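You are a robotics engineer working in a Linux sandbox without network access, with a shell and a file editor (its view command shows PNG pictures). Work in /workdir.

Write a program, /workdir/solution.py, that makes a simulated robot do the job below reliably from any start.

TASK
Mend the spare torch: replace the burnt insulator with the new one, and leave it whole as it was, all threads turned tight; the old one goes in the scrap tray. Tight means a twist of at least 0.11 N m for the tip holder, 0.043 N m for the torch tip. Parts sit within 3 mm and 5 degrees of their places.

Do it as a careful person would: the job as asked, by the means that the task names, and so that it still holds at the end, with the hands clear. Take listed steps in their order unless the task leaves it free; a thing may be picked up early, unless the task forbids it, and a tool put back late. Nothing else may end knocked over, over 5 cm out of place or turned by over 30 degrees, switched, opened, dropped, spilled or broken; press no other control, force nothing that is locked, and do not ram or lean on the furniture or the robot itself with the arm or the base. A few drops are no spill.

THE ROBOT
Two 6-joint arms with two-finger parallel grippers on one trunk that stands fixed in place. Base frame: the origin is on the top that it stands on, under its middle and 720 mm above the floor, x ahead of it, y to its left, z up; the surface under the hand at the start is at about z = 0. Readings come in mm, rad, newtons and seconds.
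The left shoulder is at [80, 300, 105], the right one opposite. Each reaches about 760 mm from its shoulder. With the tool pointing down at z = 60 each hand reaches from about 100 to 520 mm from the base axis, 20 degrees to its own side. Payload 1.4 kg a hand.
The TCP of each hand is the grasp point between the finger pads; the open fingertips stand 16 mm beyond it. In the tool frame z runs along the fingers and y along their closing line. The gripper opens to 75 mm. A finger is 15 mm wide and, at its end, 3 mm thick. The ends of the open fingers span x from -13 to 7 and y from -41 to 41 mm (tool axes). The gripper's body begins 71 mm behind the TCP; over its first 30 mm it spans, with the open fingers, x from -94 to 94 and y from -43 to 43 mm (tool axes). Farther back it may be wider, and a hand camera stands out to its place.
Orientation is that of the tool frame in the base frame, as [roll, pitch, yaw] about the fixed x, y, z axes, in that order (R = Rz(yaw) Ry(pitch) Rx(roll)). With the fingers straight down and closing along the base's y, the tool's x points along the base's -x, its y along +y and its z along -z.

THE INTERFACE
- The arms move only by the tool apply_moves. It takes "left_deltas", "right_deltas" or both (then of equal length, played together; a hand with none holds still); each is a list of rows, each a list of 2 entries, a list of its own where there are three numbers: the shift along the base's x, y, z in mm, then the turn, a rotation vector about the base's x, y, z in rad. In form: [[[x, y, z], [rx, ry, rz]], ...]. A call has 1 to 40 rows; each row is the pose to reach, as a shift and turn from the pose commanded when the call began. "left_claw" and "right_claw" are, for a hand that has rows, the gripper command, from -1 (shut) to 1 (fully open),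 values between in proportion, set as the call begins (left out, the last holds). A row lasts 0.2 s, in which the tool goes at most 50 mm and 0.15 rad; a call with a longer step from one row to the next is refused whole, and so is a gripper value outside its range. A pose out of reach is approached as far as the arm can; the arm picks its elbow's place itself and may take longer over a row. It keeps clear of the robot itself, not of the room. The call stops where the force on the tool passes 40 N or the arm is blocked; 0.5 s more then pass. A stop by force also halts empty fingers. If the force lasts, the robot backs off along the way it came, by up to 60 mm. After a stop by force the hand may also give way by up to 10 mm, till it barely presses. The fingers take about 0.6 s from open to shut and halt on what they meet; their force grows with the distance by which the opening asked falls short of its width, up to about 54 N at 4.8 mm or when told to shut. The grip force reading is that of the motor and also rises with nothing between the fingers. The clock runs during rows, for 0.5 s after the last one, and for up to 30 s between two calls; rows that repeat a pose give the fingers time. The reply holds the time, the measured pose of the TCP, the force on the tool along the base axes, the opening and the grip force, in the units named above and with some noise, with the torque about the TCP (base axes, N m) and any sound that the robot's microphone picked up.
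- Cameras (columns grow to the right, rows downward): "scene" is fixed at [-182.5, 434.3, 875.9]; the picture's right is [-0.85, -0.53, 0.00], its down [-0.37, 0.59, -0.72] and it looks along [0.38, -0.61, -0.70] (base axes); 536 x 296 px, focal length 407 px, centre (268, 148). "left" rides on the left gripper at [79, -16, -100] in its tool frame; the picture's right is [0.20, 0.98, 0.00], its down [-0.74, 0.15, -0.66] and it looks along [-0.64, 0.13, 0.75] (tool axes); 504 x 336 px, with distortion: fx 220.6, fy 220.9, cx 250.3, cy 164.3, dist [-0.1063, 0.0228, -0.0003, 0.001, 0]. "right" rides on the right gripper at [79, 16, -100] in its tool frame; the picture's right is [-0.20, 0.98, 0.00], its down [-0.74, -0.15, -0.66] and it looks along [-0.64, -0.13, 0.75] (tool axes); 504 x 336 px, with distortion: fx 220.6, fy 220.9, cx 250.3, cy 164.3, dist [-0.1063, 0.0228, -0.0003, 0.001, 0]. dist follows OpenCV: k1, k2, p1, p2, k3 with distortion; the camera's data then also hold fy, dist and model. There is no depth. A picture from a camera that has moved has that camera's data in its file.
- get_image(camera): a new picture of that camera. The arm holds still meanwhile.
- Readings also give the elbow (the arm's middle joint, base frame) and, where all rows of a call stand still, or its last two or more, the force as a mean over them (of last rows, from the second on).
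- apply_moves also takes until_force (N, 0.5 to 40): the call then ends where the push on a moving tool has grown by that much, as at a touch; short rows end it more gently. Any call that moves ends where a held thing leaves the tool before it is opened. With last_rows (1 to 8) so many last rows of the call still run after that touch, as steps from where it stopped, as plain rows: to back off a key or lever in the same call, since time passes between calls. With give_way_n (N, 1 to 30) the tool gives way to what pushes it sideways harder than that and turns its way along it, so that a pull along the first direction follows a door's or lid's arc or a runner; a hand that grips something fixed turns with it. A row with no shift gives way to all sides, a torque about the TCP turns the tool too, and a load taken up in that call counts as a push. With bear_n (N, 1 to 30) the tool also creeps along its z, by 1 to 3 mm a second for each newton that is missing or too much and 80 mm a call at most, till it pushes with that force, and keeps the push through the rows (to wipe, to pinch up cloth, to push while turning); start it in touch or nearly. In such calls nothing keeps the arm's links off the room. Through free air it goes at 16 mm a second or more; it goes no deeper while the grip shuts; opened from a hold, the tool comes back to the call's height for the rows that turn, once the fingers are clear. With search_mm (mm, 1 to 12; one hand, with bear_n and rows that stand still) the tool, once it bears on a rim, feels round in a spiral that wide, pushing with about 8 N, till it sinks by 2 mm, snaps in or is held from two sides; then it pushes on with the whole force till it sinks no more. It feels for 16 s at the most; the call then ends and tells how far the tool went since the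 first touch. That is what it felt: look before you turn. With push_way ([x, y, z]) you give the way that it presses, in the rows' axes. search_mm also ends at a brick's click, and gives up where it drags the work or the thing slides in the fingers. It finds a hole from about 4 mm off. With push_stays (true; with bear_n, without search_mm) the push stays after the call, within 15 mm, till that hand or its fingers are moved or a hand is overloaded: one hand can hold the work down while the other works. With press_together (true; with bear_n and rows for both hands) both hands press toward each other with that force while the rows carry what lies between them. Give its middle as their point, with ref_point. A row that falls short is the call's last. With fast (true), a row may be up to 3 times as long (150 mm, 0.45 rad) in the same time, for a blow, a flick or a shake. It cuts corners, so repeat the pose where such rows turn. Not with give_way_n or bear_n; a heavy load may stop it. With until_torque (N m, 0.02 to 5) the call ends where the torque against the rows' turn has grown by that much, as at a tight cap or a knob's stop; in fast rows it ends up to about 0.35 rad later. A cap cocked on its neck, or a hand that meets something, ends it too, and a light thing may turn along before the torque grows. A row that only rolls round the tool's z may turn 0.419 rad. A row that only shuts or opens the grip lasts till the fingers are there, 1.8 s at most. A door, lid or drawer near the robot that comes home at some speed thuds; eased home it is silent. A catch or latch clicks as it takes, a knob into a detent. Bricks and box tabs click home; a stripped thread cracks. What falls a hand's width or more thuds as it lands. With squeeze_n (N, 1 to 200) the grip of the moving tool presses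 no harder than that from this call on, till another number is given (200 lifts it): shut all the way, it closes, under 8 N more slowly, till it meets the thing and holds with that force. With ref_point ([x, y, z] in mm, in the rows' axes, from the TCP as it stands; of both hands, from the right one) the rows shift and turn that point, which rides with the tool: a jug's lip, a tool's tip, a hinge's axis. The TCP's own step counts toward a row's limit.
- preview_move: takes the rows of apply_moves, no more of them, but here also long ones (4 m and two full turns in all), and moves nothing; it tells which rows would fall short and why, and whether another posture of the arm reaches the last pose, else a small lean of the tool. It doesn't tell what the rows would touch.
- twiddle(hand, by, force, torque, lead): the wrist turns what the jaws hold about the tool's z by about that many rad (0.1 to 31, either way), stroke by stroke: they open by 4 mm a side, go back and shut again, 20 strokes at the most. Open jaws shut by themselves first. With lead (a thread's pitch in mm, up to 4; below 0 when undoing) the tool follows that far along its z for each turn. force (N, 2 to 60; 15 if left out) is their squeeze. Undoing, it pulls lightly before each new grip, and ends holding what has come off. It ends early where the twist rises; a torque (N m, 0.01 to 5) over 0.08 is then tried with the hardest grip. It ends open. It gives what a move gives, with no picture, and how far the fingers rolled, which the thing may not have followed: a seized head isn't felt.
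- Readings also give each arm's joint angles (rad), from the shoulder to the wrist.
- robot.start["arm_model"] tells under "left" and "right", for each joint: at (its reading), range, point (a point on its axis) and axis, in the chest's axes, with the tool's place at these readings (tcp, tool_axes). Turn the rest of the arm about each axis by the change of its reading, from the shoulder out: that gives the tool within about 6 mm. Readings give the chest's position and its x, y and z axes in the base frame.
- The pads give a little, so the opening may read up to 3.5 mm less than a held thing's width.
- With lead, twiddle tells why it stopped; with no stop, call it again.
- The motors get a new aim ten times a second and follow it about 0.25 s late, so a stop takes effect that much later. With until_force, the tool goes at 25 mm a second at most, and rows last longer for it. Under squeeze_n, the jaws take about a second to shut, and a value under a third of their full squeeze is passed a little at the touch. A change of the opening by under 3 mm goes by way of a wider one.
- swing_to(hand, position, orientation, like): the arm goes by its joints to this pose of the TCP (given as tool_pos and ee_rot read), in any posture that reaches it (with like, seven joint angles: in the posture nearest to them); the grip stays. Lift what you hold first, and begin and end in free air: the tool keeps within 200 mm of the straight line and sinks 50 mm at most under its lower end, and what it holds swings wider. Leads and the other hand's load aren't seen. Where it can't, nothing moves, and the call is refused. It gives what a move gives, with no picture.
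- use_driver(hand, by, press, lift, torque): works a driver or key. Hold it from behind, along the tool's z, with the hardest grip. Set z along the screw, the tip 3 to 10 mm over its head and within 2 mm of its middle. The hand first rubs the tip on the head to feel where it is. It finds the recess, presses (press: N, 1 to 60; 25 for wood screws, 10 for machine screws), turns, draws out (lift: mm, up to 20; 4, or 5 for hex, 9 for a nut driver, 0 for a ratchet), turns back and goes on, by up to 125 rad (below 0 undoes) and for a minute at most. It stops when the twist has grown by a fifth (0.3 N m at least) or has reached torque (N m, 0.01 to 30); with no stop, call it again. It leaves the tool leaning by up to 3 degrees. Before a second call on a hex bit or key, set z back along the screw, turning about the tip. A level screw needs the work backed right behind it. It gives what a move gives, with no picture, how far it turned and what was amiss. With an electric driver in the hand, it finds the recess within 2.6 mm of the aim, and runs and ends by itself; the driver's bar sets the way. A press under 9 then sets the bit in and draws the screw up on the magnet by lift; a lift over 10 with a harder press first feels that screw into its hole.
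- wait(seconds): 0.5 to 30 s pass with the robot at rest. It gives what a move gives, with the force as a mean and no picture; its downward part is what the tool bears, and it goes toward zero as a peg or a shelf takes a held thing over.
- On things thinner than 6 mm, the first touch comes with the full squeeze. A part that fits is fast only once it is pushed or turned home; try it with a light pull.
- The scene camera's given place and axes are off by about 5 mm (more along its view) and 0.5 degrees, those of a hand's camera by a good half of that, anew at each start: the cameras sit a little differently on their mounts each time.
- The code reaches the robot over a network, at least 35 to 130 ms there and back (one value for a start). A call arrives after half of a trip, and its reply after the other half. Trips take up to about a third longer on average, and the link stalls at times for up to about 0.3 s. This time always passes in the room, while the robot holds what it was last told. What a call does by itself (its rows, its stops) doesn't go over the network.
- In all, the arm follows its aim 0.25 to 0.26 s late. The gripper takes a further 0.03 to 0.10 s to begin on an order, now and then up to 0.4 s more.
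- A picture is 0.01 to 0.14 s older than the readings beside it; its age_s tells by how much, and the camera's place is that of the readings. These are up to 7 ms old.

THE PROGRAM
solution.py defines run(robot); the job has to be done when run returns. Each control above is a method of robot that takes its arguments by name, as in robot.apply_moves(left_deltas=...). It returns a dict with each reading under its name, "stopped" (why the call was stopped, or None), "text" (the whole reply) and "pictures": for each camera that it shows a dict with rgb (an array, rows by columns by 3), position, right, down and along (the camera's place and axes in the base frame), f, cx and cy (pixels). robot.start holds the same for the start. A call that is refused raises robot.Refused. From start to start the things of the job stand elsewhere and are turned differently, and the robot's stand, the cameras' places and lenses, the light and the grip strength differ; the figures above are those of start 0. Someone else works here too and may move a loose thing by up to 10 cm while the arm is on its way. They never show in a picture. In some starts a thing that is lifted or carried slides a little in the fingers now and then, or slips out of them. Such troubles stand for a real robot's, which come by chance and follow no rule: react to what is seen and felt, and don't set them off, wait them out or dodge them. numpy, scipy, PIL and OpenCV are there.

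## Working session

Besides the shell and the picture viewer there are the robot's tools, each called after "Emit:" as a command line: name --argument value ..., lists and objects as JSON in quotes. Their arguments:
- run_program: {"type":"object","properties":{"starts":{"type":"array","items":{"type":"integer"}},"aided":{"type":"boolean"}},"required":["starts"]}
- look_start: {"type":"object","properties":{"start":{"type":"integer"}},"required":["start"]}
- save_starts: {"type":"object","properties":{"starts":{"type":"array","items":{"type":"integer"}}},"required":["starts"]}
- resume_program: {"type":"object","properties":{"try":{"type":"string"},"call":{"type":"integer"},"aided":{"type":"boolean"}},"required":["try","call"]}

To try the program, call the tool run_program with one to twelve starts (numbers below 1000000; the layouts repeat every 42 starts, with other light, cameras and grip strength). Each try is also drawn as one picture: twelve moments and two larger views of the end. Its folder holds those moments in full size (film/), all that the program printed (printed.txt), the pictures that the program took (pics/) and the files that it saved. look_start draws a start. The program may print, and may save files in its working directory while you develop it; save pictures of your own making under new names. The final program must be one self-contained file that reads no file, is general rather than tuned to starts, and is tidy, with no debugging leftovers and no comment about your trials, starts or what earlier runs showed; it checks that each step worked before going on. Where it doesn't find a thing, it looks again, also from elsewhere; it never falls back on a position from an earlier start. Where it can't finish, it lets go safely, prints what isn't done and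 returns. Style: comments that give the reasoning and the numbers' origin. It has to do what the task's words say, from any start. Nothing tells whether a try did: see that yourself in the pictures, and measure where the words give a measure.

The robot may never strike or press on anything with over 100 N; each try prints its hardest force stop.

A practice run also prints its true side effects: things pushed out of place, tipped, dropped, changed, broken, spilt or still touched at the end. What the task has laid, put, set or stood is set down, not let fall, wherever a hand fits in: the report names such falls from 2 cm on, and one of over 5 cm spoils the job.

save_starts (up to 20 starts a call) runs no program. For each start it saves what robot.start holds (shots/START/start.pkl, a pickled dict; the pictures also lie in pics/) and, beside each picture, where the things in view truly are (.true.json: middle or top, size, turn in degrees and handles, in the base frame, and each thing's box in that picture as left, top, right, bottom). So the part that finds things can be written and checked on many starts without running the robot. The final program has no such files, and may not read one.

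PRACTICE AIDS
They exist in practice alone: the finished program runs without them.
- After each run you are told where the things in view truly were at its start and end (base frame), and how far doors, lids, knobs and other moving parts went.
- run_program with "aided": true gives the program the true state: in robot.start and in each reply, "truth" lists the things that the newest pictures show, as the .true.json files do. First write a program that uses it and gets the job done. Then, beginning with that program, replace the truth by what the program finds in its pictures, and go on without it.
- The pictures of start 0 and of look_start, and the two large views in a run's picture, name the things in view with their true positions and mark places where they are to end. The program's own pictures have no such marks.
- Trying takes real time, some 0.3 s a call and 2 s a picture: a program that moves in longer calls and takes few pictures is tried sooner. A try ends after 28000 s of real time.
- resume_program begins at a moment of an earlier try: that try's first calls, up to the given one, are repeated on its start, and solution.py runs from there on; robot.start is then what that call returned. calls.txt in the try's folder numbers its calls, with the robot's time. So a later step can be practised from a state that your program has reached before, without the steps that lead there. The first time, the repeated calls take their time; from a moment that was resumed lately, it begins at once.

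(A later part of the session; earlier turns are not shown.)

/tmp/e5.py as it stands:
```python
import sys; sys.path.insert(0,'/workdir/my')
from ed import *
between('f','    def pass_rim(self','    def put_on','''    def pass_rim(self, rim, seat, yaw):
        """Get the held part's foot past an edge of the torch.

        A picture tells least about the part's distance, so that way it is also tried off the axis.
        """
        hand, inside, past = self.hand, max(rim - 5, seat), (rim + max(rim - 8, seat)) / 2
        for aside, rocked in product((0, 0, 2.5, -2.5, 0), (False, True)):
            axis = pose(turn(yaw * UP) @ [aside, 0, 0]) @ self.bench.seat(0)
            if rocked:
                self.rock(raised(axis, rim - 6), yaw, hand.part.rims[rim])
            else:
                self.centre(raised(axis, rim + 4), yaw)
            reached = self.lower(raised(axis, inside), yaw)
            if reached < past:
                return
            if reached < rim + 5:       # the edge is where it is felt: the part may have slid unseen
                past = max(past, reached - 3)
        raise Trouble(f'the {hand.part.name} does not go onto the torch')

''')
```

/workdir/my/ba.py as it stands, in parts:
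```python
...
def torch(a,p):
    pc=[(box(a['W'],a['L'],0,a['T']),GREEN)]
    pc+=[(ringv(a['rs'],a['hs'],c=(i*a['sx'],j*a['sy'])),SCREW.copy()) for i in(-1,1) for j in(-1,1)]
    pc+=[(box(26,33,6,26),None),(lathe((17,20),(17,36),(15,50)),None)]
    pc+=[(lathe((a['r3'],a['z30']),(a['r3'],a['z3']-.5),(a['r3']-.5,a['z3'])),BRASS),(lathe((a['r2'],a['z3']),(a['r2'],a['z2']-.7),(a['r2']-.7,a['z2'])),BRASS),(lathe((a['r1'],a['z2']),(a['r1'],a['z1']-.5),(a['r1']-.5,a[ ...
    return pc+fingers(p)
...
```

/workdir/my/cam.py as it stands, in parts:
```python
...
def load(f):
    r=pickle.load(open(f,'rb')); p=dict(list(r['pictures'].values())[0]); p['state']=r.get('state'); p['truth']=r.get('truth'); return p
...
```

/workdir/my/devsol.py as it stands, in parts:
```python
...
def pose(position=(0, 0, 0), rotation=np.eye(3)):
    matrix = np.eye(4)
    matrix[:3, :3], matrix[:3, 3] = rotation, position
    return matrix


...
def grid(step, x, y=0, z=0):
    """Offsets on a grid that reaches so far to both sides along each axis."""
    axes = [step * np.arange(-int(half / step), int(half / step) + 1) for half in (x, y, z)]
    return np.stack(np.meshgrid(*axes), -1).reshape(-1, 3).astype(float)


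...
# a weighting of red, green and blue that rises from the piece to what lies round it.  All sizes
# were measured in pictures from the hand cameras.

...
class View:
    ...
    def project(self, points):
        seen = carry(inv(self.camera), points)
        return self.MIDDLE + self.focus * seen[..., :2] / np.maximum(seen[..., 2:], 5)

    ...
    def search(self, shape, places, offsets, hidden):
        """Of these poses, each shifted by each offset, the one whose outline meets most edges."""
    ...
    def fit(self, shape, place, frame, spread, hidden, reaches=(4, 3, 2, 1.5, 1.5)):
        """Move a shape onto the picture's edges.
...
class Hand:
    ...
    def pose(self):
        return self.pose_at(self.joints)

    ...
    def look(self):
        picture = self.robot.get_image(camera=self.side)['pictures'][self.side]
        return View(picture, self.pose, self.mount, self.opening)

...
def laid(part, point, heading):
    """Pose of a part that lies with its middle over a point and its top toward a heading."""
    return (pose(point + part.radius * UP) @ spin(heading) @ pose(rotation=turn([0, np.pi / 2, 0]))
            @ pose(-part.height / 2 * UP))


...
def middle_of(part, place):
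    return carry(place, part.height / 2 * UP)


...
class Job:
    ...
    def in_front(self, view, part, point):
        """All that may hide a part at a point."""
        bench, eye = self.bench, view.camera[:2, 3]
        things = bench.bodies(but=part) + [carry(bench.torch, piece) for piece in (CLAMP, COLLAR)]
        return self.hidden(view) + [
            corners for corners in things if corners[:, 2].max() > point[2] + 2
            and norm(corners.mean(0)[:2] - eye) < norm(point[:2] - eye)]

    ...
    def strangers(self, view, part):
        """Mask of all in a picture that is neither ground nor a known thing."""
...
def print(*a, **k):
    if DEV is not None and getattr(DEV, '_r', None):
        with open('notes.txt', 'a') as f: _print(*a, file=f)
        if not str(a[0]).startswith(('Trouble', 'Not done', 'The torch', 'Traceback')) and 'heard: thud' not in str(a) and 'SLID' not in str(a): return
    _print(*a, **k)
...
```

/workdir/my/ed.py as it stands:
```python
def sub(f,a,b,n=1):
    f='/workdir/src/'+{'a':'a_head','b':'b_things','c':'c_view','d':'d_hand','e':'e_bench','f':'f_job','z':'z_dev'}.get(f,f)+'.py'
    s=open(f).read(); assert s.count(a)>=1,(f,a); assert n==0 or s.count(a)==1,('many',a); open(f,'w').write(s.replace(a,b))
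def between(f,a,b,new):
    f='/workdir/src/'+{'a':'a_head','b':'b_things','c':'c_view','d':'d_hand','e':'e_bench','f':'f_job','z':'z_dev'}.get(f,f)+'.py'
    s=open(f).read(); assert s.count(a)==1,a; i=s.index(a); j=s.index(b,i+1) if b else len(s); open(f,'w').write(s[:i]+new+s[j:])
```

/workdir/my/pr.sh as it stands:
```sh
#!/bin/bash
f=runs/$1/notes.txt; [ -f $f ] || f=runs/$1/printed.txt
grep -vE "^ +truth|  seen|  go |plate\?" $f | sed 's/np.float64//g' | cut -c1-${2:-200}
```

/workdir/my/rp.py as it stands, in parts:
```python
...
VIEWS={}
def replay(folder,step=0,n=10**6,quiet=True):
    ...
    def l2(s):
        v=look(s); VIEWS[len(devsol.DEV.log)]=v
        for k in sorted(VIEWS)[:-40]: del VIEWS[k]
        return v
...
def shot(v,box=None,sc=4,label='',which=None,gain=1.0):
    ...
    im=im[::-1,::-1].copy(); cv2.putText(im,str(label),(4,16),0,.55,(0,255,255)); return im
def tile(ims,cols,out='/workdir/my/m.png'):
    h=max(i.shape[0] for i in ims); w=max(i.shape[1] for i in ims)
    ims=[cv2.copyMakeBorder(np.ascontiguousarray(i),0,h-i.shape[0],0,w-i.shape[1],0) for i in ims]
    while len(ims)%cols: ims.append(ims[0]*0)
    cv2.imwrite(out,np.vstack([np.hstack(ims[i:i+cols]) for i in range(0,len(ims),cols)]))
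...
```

```bash
cd /workdir; my/pr.sh 044_start188 150 | awk '/STEP 2/{f=1} f' | grep -vE "trunk\?|off by|on torch|turned|shut" | grep -vE "match.* 0\.[0-3][0-9] " | cut -c1-140 | head -120
```

```text
[  41] STEP 2 taking the tip holder off cpu 4.38
[  41] stroke 240.00 0.07
[  42] travel [  0.   0. 166.] clear 9 at 157.46 166.00 33
[  93]   held tip holder [0.2  0.71 0.14] 0.78 91 | slid [3.28 5.05 3.56] 0.42 98 opening 16.70
[  93] park tip holder [156.  -6.] 10.71 False
[  93] SET DOWN tip holder
[  93] travel [-21.89 104.1   59.74] clear 9 at 144.74 144.74 56
[  95] ['heard: thud']
[  95]   STOPPED ['heard: thud', 'stopped in row 8 (right hand): the held thing left the tool; the commanded pose is now the measured one']
Trouble in taking the tip holder off: the right hand was stopped (stopped in row 8 (right hand): the held thing left the tool; the commanded
[  97] FIND tip holder
[  98]   match tip holder lying [ 13.41 254.56  13.2 ] 0.55 66
[  98]   match tip holder  [-12.16  15.18  49.  ] 0.42 77
[  98]   match tip holder lying [-2.89 26.75 15.39] 0.41 88
[  98] travel [-60.44 -50.93 160.  ] clear 15 at 150.98 160.00 9
[ 103] mount [  84.29  -11.06 -108.17] 0.52 106
[ 105] mount [  80.21  -12.45 -101.69] 0.84 114
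[ 118] travel [ 13.41 254.56  91.  ] clear 9 at 189.96 116.00 7
[ 120]   match tip holder lying [ 14.27 247.7    9.2 ] 0.43 103
[ 121] travel [ 13.41 254.56  91.  ] clear 9 at 116.00 116.00 14
[ 123]   match tip holder lying [108.39 182.36   9.2 ] 0.40 82
[ 123] travel [-21.31 294.09 160.  ] clear 9 at 115.81 160.00 14
[ 138]   match tip holder lying [99.81 53.93  9.2 ] 0.42 24
[ 138]   match tip holder lying [  -7.79 -167.08    9.2 ] 0.77 22
[ 138]   match tip holder lying [110.64 190.3    9.2 ] 0.44 48
[ 138]   match tip holder lying [110.94 218.64   9.2 ] 0.52 56
[ 138]   match tip holder  [-13.41  20.94  49.  ] 0.47 74
[ 138]   match tip holder lying [-11.82   1.99  35.2 ] 0.49 63
[ 138]   match tip holder  [-10.73  19.33  29.19] 0.43 69
[ 138]   match tip holder lying [-14.24  30.12  35.2 ] 0.53 66
[ 138]   match tip holder lying [433.29 280.23   9.2 ] 0.54 26
[ 138]   match tip holder lying [100.3  261.83  13.2 ] 0.47 78
[ 138]   match tip holder lying [ 62.55 297.4   13.2 ] 0.56 90
[ 138]   match tip holder lying [ 77.53 182.38   9.2 ] 0.40 99
[ 139] travel [ 62.55 297.4   91.  ] clear 9 at 191.05 116.00 12
[ 142] travel [ 62.55 297.4   91.  ] clear 9 at 115.22 115.22 14
[ 144] travel [ 10.21 329.78 160.  ] clear 9 at 114.79 160.00 14
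[ 148] travel [-14.24  30.12  91.  ] clear 15 at 186.92 131.00 33
[ 152] travel [-14.24  30.12  91.  ] clear 9 at 128.18 128.18 18
[ 154]   match tip holder lying [-65.78 452.32   9.2 ] 0.43 42
[ 154] travel [-52.38 -54.46 160.  ] clear 9 at 128.44 160.00 25
[ 158] travel [110.94 218.64  91.  ] clear 9 at 191.25 116.00 25
[ 160]   match tip holder lying [283.87 105.72   9.2 ] 0.59 61
[ 161] travel [110.94 218.64  91.  ] clear 9 at 115.73 115.73 15
[ 163]   match tip holder lying [304.41 270.16   9.2 ] 0.43 63
[ 164] travel [100.3  261.83  91.  ] clear 9 at 115.26 115.26 15
[ 166]   match tip holder lying [292.71 153.98   9.2 ] 0.44 59
[ 167] travel [100.3  261.83  91.  ] clear 9 at 114.48 114.48 15
[ 169] travel [  7.31 325.37 160.  ] clear 9 at 115.34 160.00 15
[ 182]   match tip holder lying [   8.85 -163.38    9.2 ] 0.56 34
[ 182]   match tip holder lying [-13.55  29.16  35.2 ] 0.45 77
[ 182]   match tip holder lying [  -0.88 -139.76    9.2 ] 0.52 85
[ 182]   match tip holder lying [ 381.89 -188.16    9.2 ] 0.43 14
[ 182]   match tip holder lying [ 45.06 176.82   9.2 ] 0.65 55
[ 182]   match tip holder  [ 23.46 285.55  27.  ] 0.41 64
[ 182]   match tip holder lying [-26.83  44.55  35.2 ] 0.47 60
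[ 182]   match tip holder lying [ 89.55 286.1   13.2 ] 0.47 62
[ 183] travel [ 45.06 176.82  91.  ] clear 9 at 190.26 116.00 12
[ 186] travel [ 45.06 176.82  91.  ] clear 15 at 127.74 127.74 15
[ 188] travel [-31.75 286.24 160.  ] clear 9 at 115.00 160.00 15
[ 192] travel [   8.85 -163.38   91.  ] clear 9 at 186.95 116.00 16
[ 195] travel [   8.85 -163.38   91.  ] clear 9 at 115.76 115.76 14
[ 197] travel [  30.41 -160.04  160.  ] clear 9 at 116.19 160.00 11
[ 201] travel [ 89.55 286.1   91.  ] clear 9 at 189.97 116.00 22
[ 203]   match tip holder lying [288.33 197.19   9.2 ] 0.47 60
[ 204] travel [ 89.55 286.1   91.  ] clear 9 at 116.00 116.00 14
[ 206] travel [ 11.64 332.1  160.  ] clear 9 at 116.26 160.00 15
[ 209] travel [   6.59 -275.67  160.  ] clear 15 at 190.63 160.00 4
[ 224]   match tip holder lying [319.23 300.53   9.2 ] 0.43 23
[ 224]   match tip holder  [-9.93 42.83 29.19] 0.51 39
[ 224]   match tip holder lying [-12.03  51.86  15.39] 0.51 59
[ 224]   match tip holder lying [104.79 200.93   9.2 ] 0.57 28
[ 224]   match tip holder lying [17.97 49.43 15.39] 0.46 56
[ 224]   match tip holder lying [-72.55 326.29   9.2 ] 0.45 31
[ 224]   match tip holder  [-11.08  43.19  29.19] 0.44 50
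[ 224]   match tip holder lying [-13.18  52.83  15.39] 0.49 79
[ 224]   match tip holder  [344.82 -50.01  23.  ] 0.46 39
[ 224]   match tip holder  [-30.58   4.72  49.  ] 0.44 73
[ 224]   match tip holder lying [ -8.19 -46.9   35.2 ] 0.41 80
[ 224]   match tip holder lying [377.87 -48.27   9.2 ] 0.45 53
[ 225] travel [-13.18  52.83  91.  ] clear 9 at 189.50 116.00 10
[ 227]   match tip holder lying [ 72.06 186.67   9.2 ] 0.44 64
[ 227]   match tip holder lying [-8.94 32.98 15.39] 0.59 117
[ 227] STEP 3 taking the gas diffuser off cpu 45.19
[ 227] plan gas diffuser ('right', (15.0), 'lean', (0.0), 'swing', (0.0))
[ 227] TAKE gas diffuser
[ 228] travel [  0.   0. 128.] clear 9 at 129.30 129.30 5
[ 236]   held gas diffuser [-0.4  -0.05  0.13] 0.35 92 | slid [-6.83  3.53 -3.12] 0.29 98 opening 20.10
[ 236] park gas diffuser [174.  12.] 15.00 False
[ 236] SET DOWN gas diffuser
[ 236] travel [ -2.63 121.67  59.03] clear 15 at 144.03 144.03 11
[ 238]   held gas diffuser [-0.38  0.01  0.22] 0.62 93 | slid [-0.31 -0.47 -0.84] 0.62 92 opening 20.10
[ 239]   lowered [-0.23 -1.92 -0.61] [1.8, 1.6, 7.8] [0.05, 0.07, -0.01]
[ 243]   match gas diffuser  [ -3.29 117.99  10.39] 0.79 112
[ 243] STEP 4 scrapping the burnt insulator cpu 46.55
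[ 243] plan burnt insulator ('right', (8.7), 'lean', (0.2), 'swing', (0.0))
[ 243] TAKE burnt insulator
[ 244] travel [ -1.04  -1.69 128.  ] clear 9 at 126.79 128.00 13
[ 252]   held burnt insulator [-0.92  0.81  0.15] 0.42 84 | slid [-2.19  2.35  3.56] 0.53 83 opening 20.20
[ 252] travel [ 57.86 248.81  61.22] clear 9 at 131.22 131.22 22
[ 254]   held burnt insulator [-1.55 -1.24 -0.14] 0.37 83 | slid [-2.74  2.14  4.07] 0.54 82 opening 20.10
[ 254] tray? [ 66.92 239.7    1.9 ] 0.73 297
[ 254] SET DOWN burnt insulator
[ 255]   lowered [-0.09 -0.97  1.89] [1.5, 4.6, 2.8] [-0.04, -0.02, -0.03]
[ 259]   match burnt insulator  [ 61.82 247.34  13.9 ] 0.53 108
[ 259] STEP 5 fitting the new insulator cpu 49.81
[ 259] plan new insulator ('right', (15.0), 'lean', (0.0), 'swing', (0.0))
[ 259] TAKE new insulator
[ 260] travel [88.47 76.35 58.  ] clear 15 at 126.93 126.93 21
Trouble in fitting the new insulator: the new insulator is not where it was.
[ 265] FIND new insulator
[ 266] travel [-24.55 -71.57 160.  ] clear 15 at 119.44 160.00 13
[ 281]   match new insulator  [ 66.75 -14.33   6.  ] 0.63 54
[ 281]   match new insulator lying [ 63.92 -13.68  10.5 ] 0.57 37
[ 281]   match new insulator  [ 69.05 -14.25   6.  ] 0.63 43
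[ 281]   match new insulator lying [ 62.17 -15.79  10.5 ] 0.71 41
[ 281]   match new insulator  [ 66.09 -14.41   6.  ] 0.55 56
[ 281]   match new insulator lying [ 63.53 -16.38  10.5 ] 0.65 51
[ 281]   match new insulator  [ 63.14 -21.61   6.  ] 0.40 20
[ 281]   match new insulator  [ 65.47 -15.05   6.  ] 0.49 79
```

View /workdir/runs/044_start188/film.png

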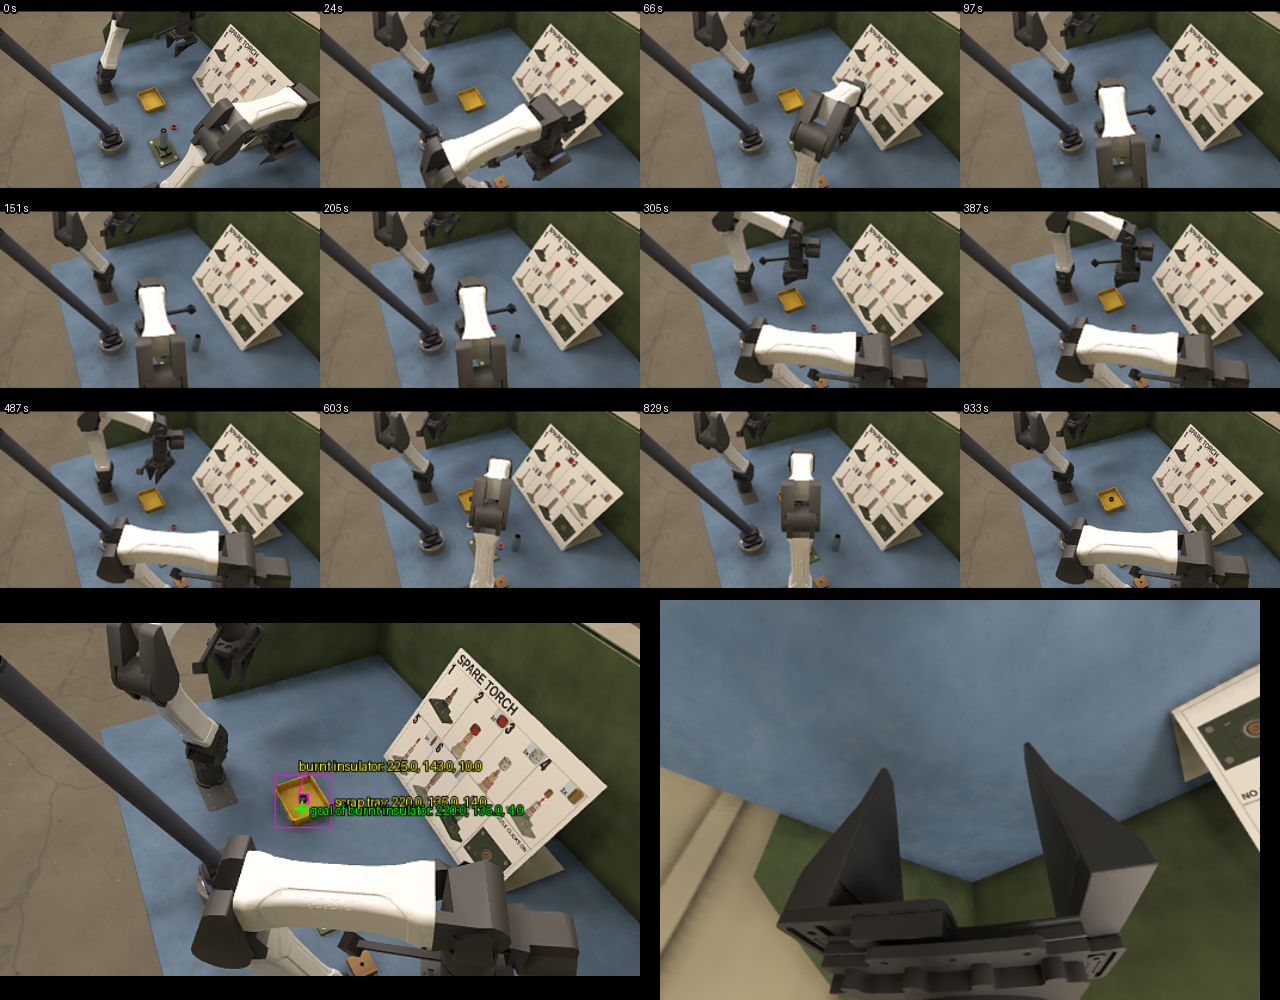

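```bash
cd /workdir && my/pr.sh 044_start188 150 | awk '/STEP 7/{f=1} f' | grep -vE "trunk\?|match (nozzle|burnt)" | cut -c1-130 | head -60; cat > my/pics.py <<'EOF'
"""pics.py run cols call... -> my/m.png of raw hand pictures (turned by 180 deg)"""
import sys,pickle,cv2,numpy as np
s,log,st=pickle.load(open(f'/workdir/runs/{sys.argv[1]}/log.pkl','rb'))
ims=[]
for c in map(int,sys.argv[3:]):
    while log[c-1][0]!='get_image': c-=1
    p=list(log[c-1][2]['pictures'].values())[0]; im=cv2.imdecode(p['rgb'],1)[::-1,::-1,::-1]
    im=cv2.resize(im,None,fx=1.4,fy=1.4,interpolation=cv2.INTER_CUBIC); cv2.putText(im,str(c),(4,16),0,.55,(0,255,255)); ims.append(im)
n=int(sys.argv[2])
while len(ims)%n: ims.append(ims[0]*0)
cv2.imwrite('/workdir/my/m.png',np.vstack([np.hstack(ims[i:i+n]) for i in range(0,len(ims),n)]))
EOF
python my/pics.py 044_start188 2 98 151 154 227 230 453
```

```text
[ 335] STEP 7 screwing the tip holder tight cpu 58.31
[ 335] plan tip holder None
[ 335] plan tip holder None
Trouble in screwing the tip holder tight: neither hand has a way to move the tip holder.
[ 337] travel [-38.09 -62.2  160.  ] clear 9 at 127.63 160.00 6
[ 352]   match tip holder lying [-9.06 41.17 15.39] 0.85 33
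[ 352]   match tip holder lying [-2.42 35.85 15.39] 1.00 24
[ 352]   match tip holder lying [-9.28 43.76 15.39] 0.75 44
[ 352]   match tip holder lying [-26.28  43.87  15.39] 0.25 51
[ 352]   match tip holder lying [-23.94  17.98  15.39] 0.00 0
[ 352]   match tip holder lying [-23.94  17.98  15.39] 0.00 0
[ 352] plan tip holder None
Trouble in screwing the tip holder tight: neither hand has a way to move the tip holder.
[ 354] travel [-56.22 -52.7  160.  ] clear 15 at 189.52 160.00 3
[ 369]   match tip holder lying [-7.46 40.65 15.39] 0.70 33
[ 369]   match tip holder lying [-2.92 36.19 15.39] 0.85 27
[ 369]   match tip holder lying [-2.93 43.55 15.39] 0.39 44
[ 369]   match tip holder lying [-24.41  41.95  15.39] 0.40 42
[ 369]   match tip holder lying [-23.94  17.98  15.39] 0.00 0
[ 369]   match tip holder lying [-23.94  17.98  15.39] 0.00 0
[ 369] plan tip holder None
Trouble in screwing the tip holder tight: neither hand has a way to move the tip holder.
[ 371] travel [-55.35 -53.09 160.  ] clear 15 at 190.43 160.00 3
[ 386]   match tip holder lying [-9.11 41.35 15.39] 0.74 34
[ 386]   match tip holder lying [-2.92 35.89 15.39] 0.92 24
[ 386]   match tip holder lying [-9.16 43.63 15.39] 0.72 46
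[ 386]   match tip holder lying [-18.83  57.7   15.39] 0.41 39
[ 386]   match tip holder lying [-24.16  28.63  15.39] 0.00 0
[ 386]   match tip holder lying [-24.16  28.63  15.39] 0.00 0
[ 386] plan tip holder ('right', (-12.4), 'lean', (-1.77), 'swing', (0.26))
[ 386] TAKE tip holder
[ 387] travel [-4.54 52.02 58.  ] clear 15 at 190.29 128.00 13
[ 389]   match tip holder lying [-25.17  53.78  15.39] 0.19 116
Trouble in screwing the tip holder tight: the tip holder is not where it was.
[ 392] FIND tip holder
[ 393]   match tip holder  [ 21.73 196.99  23.  ] 0.28 68
[ 393]   match tip holder lying [ 19.95 208.49   9.2 ] 0.43 63
[ 393]   match tip holder  [-12.68  43.56  29.19] 0.52 62
[ 393]   match tip holder lying [-13.11  50.29  15.39] 0.35 96
[ 393] travel [-52.93 -54.2  160.  ] clear 15 at 133.32 160.00 11
[ 408]   match tip holder  [304.72 281.25  23.  ] 0.45 29
[ 408]   match tip holder lying [316.16 296.46   9.2 ] 0.43 23
[ 408]   match tip holder  [-10.09  43.06  29.19] 0.46 39
[ 408]   match tip holder lying [-11.72  52.3   15.39] 0.46 56
[ 408]   match tip holder  [   0.06 -127.63   23.  ] 0.19 78
[ 408]   match tip holder lying [  -6.06 -126.17    9.2 ] 0.28 93
[ 408]   match tip holder  [ 83.28 177.9   23.  ] 0.19 43
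[ 408]   match tip holder lying [ 98.62 195.93  13.2 ] 0.45 29
[ 408]   match tip holder  [ 4.   52.2  29.19] 0.21 48
[ 408]   match tip holder lying [18.68 49.87 15.39] 0.43 54
[ 408]   match tip holder  [  -5.31 -127.13   23.  ] 0.23 65
[ 408]   match tip holder lying [  12.39 -139.73    9.2 ] 0.32 76
[ 408]   match tip holder  [351.52 -62.2   23.  ] 0.41 34
[ 408]   match tip holder lying [392.82 -53.97   9.2 ] 0.32 22
[ 408]   match tip holder  [-72.76 273.51  23.  ] 0.31 59
[ 408]   match tip holder lying [-71.57 325.36   9.2 ] 0.43 28
[ 408]   match tip holder  [-11.14  43.06  29.19] 0.42 50
[ 408]   match tip holder lying [-13.17  52.93  15.39] 0.46 78
[ 408]   match tip holder  [   3.17 -151.33   23.  ] 0.28 72
[ 408]   match tip holder lying [  12.72 -141.39    9.2 ] 0.29 92
```

View /workdir/my/m.png

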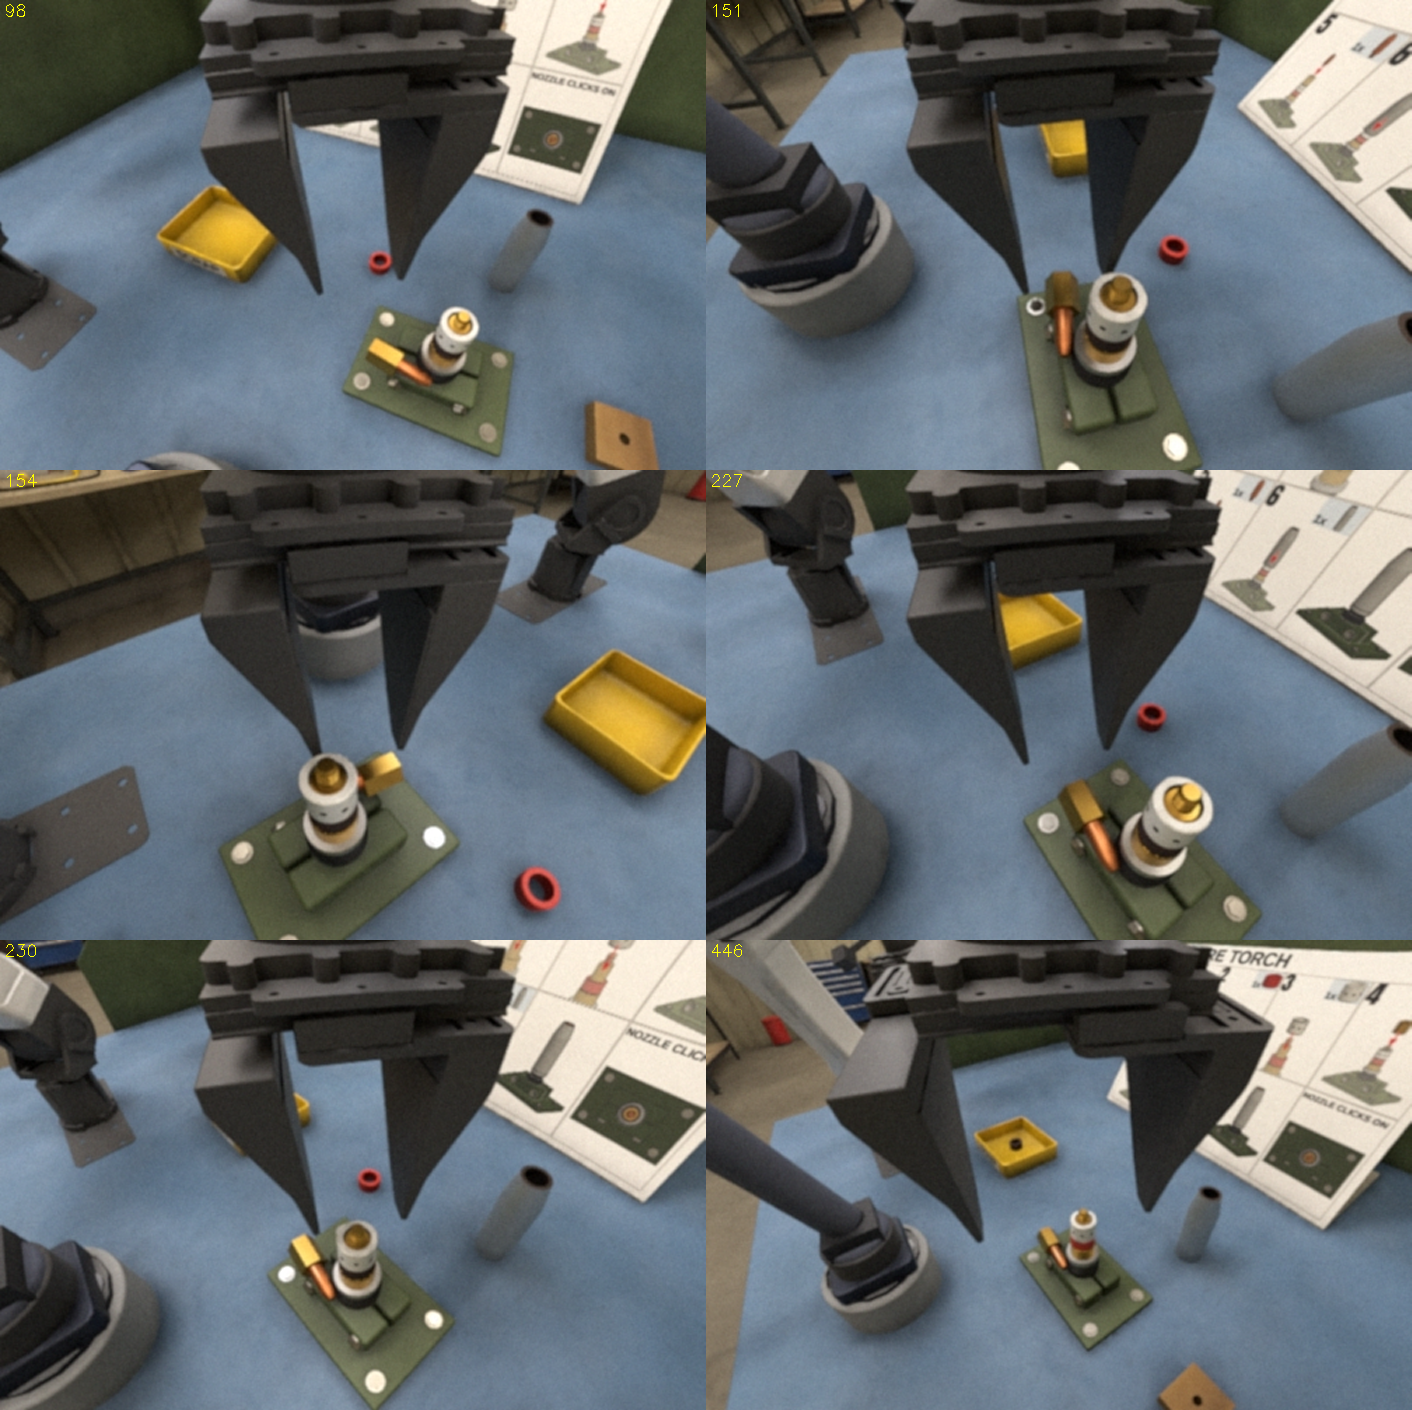

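```bash
cd /workdir && cat my/dump.py; cat > my/t2.py <<'EOF'
import sys; sys.path.insert(0,'my')
from rp import *
import devsol
job=replay('runs/044_start188',2,227)
devsol.note=lambda *a:None
V=dict(VIEWS); b=job.bench; p=job.holder; T=b.torch[:3,3]
print(sorted(V)); print(b.torch)
pickle.dump((V,),open('my/v188.pkl','wb'))
ims=[]
for c in (98,151,154,227):
    v=V.get(c)
    if v is None: continue
    v.drawn=[]; p.place=None
    pt=T+[-16,30,26]
    hid=job.in_front(v,p,pt)
    rough=v.search(p.shape,[laid(p,pt,h) for h in np.arange(24)*np.pi/12],grid(1.5,15,15),hid)
    f=v.fit(p.shape,rough,pose(middle_of(p,rough)),[3,3,0,0,0,.1],hid,(3,2,1.5,1.5))
    g=v.fit(p.shape,rough,pose(middle_of(p,rough)),[3,3,3,.15,.15,.1],hid,(4,3,2,1.5,1.5))
    for x in f,g: print(c,middle_of(p,x.pose)-T,x.pose[:3,2],round(x.share,2),x.count)
    uv=v.project(middle_of(p,f.pose)).astype(int); bx=(uv[0]-45,uv[1]-45,uv[0]+45,uv[1]+45)
    m=job.strangers(v,p); 
    ims+= [shot(v,bx,4,c,[0]),shot(v,bx,4,c,[1]),cv2.resize(m[bx[1]:bx[3],bx[0]:bx[2]][::-1,::-1]*255,None,fx=4,fy=4)[...,None].repeat(3,2)]
tile(ims,3)
EOF
sed -i 's/for k in sorted(VIEWS)\[:-40\]/for k in sorted(VIEWS)[:-90]/' my/rp.py; cp runs/044_start188/solution.py my/devsol.py; time python my/t2.py
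```

```text
"""dump.py run... : replay a run with its own code; keep the state at each picture"""
import sys,importlib.util,io,contextlib,pickle,copy,os
for run in sys.argv[1:]:
    spec=importlib.util.spec_from_file_location('m',f'/workdir/runs/{run}/solution.py'); m=importlib.util.module_from_spec(spec); sys.modules['m']=m; spec.loader.exec_module(m)
    out=[]; obs=m.Job.observe
    def o(job,carve=True):
        v=obs(job,carve); h=job.hand; b=job.bench
        if b.torch is not None:
            out.append(copy.deepcopy(dict(call=len(m.DEV.log),side=h.side,tool=v.tool,mount=v.mount,opening=v.opening,anchored=v.anchored,torch=b.torch,tray=b.tray,
              places={p.name:p.place for p in b.parts},held=h.part and h.part.name,hold=h.hold,first_hold=h.first_hold)))
        return v
    m.Job.observe=o
    step=min(pickle.load(open(f'/workdir/runs/{run}/log.pkl','rb'))[2])
    with contextlib.redirect_stdout(io.StringIO()): m.run(None,(f'runs/{run}',step,10**6))
    pickle.dump(out,open(f'/workdir/runs/{run}/views.pkl','wb')); print(run,len(out))
[45, 47, 57, 67, 77, 87, 93, 98, 103, 105, 107, 109, 111, 113, 115, 117, 120, 123, 128, 130, 132, 134, 136, 138, 141, 144, 151, 154, 160, 163, 166, 169, 174, 176, 178, 180, 182, 185, 188, 194, 197, 203, 206, 214, 216, 218, 220, 222, 224, 227]
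[[   1.      0.01    0.    176.56]
 [  -0.01    1.      0.   -109.87]
 [   0.      0.      1.      0.  ]
 [   0.      0.      0.      1.  ]]
98 [-15.17  25.42  35.2 ] [-0.19 -0.98  0.  ] 0.73 98
98 [-14.65  25.52  33.96] [-0.2  -0.98  0.03] 0.68 98
151 [-15.56  25.35  35.2 ] [-0.23 -0.97  0.  ] 0.58 112
151 [-15.08  26.7   34.45] [-0.22 -0.97  0.09] 0.58 108
154 [-14.86  25.47  35.2 ] [-0.17 -0.99  0.  ] 0.79 68
154 [-16.36  27.15  31.59] [-0.17 -0.99  0.02] 0.87 68
227 [-15.57  25.17  35.2 ] [-0.22 -0.98  0.  ] 0.53 136
227 [-13.26  28.18  28.21] [-0.2  -0.97  0.11] 0.71 128
real	0m39.246s
user	0m38.672s
sys	0m0.755s
```

View /workdir/my/m.png

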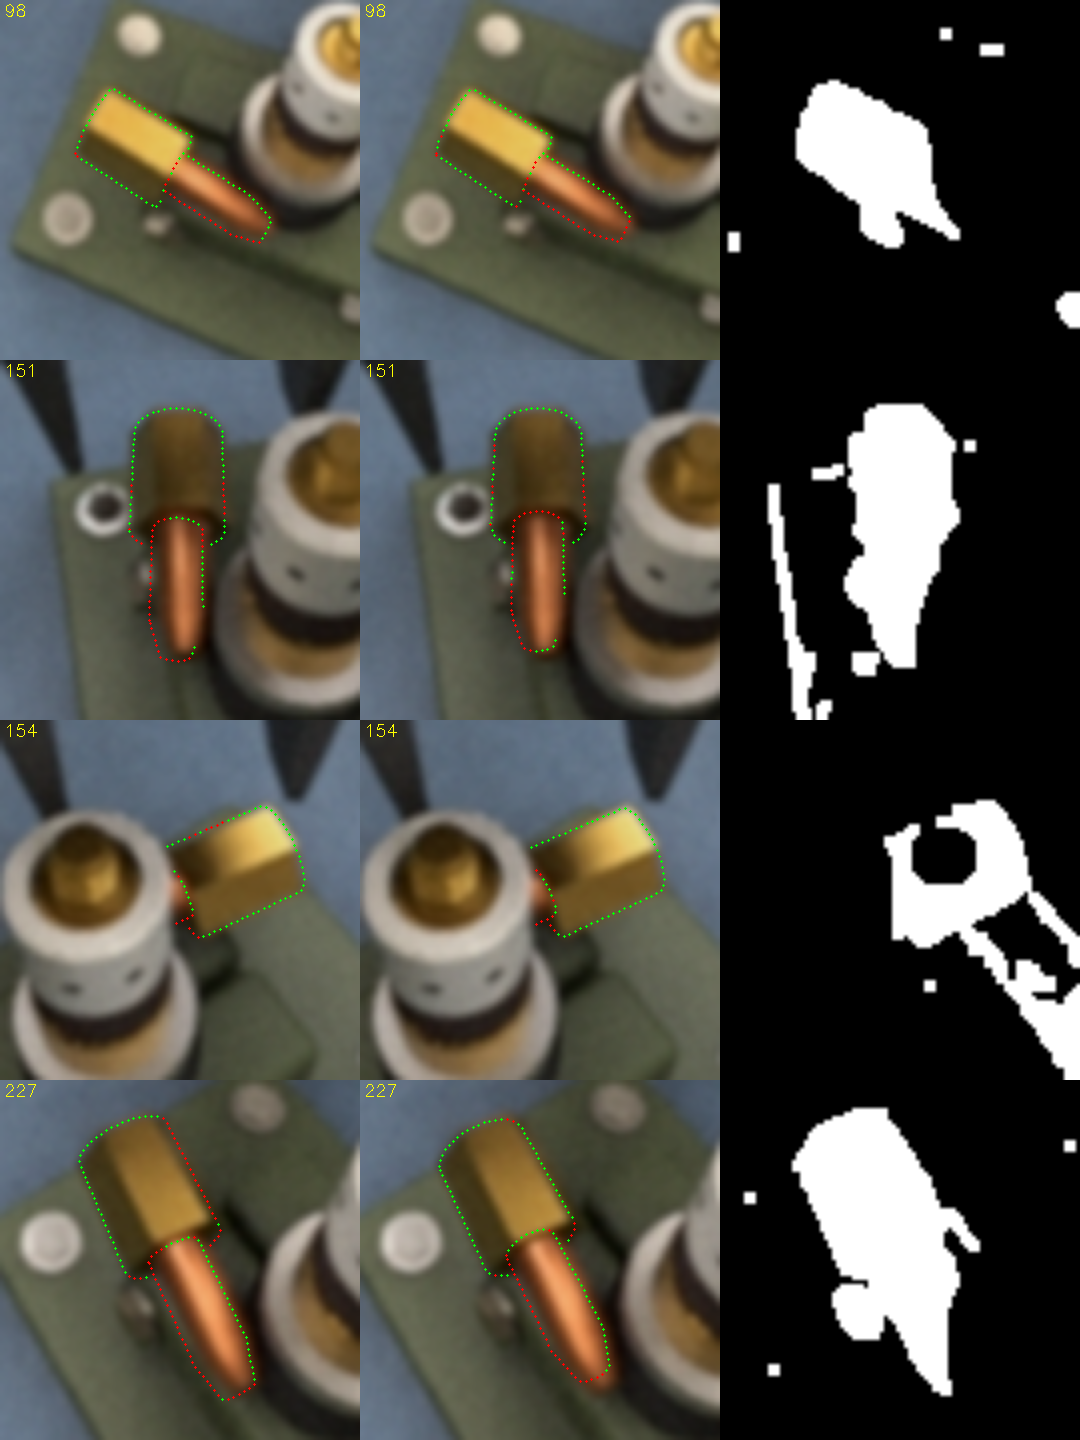

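```bash
cd /workdir && cat exp/e5.py | head -40; for f in runs/0[2-4]*/notes.txt; do grep -q "Trouble.*\(left the tool\|slipped\)" $f && { echo "== $f"; grep -E "^Trouble.*(left the tool|slipped)" $f | cut -c1-110; }; done | head -70
```

```text
def fit_ring(self, part):
    self.fetch(part, self.bench.seat(part.seat), self.hands)
    hand = self.hand; T = self.bench.torch[:3, 3]
    yaw, _ = self.bring(self.bench.seat(part.seat))
    self.centre(104, yaw)
    self.centre(95, yaw)
    def tool(off, z, tilt=(0, 0)):
        return pose(T + [*off, z], turn([*tilt, 0])) @ spin(yaw) @ inv(hand.hold)
    def precess(off, th, depth=6):
        ph = np.arange(1, 25) * 2 * np.pi / 12
        amp = th * np.minimum(1, np.minimum(np.arange(1, 25), np.arange(23, -1, -1)) / 3)
        return [tool(off, 91 - depth, a * np.array([np.cos(p), np.sin(p)])) for p, a in zip(ph, amp)]
    def spiral(off, r, depth=6):
        ph = np.arange(1, 31) * 2 * np.pi / 8
        amp = r * np.minimum(np.arange(1, 31) / 12, np.arange(29, -1, -1) / 18)
        return [tool(off + a * np.array([np.cos(p), np.sin(p)]), 91 - depth) for p, a in zip(ph, amp)]
    for name, fn, par in [('precess', precess, 0.1), ('spiral', spiral, 4), ('precess', precess, 0.17)]:
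      for k in range(8):
        off = (1.5 if k < 4 else 2.5) * np.array([np.cos(k * np.pi / 2 + 0.7 * (k > 3)), np.sin(k * np.pi / 2 + 0.7 * (k > 3))])
        hand.go(tool(off, 95), tries=1)
        start = self.foot() - T
        path = hand.line(hand.pose, tool(off, 86), 2.5) + [hand.joints_near(p) for p in fn(off, par)]
        hand.follow(path + hand.line(tool(off, 85), tool(off, 81), 2.5), free=False)
        note('TRY', name, par, off, start, '->', self.foot() - T, hand.reply[hand.side + '_contact_force'], hand.reply[hand.side + '_moment'])
        hand.go(tool((0, 0), 95), tries=1)
        if k % 4 == 3: self.check_hold(self.observe())
    raise EndOfLog('done')
Job.fit_ring = fit_ring
== runs/028_start51/notes.txt
Trouble in taking the tip holder off: the right hand was stopped (stopped in row 14 (right hand): the held thi
== runs/031_start46/notes.txt
Trouble in fitting the new insulator: the right hand was stopped (stopped in row 4 (right hand): the held thin
Trouble in fitting the new insulator: the right hand was stopped (stopped in row 9 (right hand): the held thin
Trouble in fitting the new insulator: the right hand was stopped (stopped in row 4 (right hand): the held thin
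Trouble in fitting the new insulator: the right hand was stopped (stopped in row 4 (right hand): the held thin
Trouble in fitting the new insulator: the right hand was stopped (stopped in row 4 (right hand): the held thin
== runs/031_start57/notes.txt
Trouble in screwing the tip holder tight: the tip holder slipped out of the fingers.
== runs/033_start92/notes.txt
Trouble in fitting the nozzle: the right hand was stopped (stopped in row 9 (right hand): the held thing left 
== runs/035_start79/notes.txt
Trouble in screwing the tip holder tight: the right hand was stopped (stopped in row 22 (right hand): the held
== runs/039_start113/notes.txt
Trouble in screwing the tip holder tight: the tip holder slipped out of the fingers.
== runs/039_start116/notes.txt
Trouble in fitting the nozzle: the right hand was stopped (stopped in row 8 (right hand): the held thing left 
Trouble in fitting the nozzle: the right hand was stopped (stopped in row 8 (right hand): the held thing left 
== runs/044_start188/notes.txt
Trouble in taking the tip holder off: the right hand was stopped (stopped in row 8 (right hand): the held thin
```

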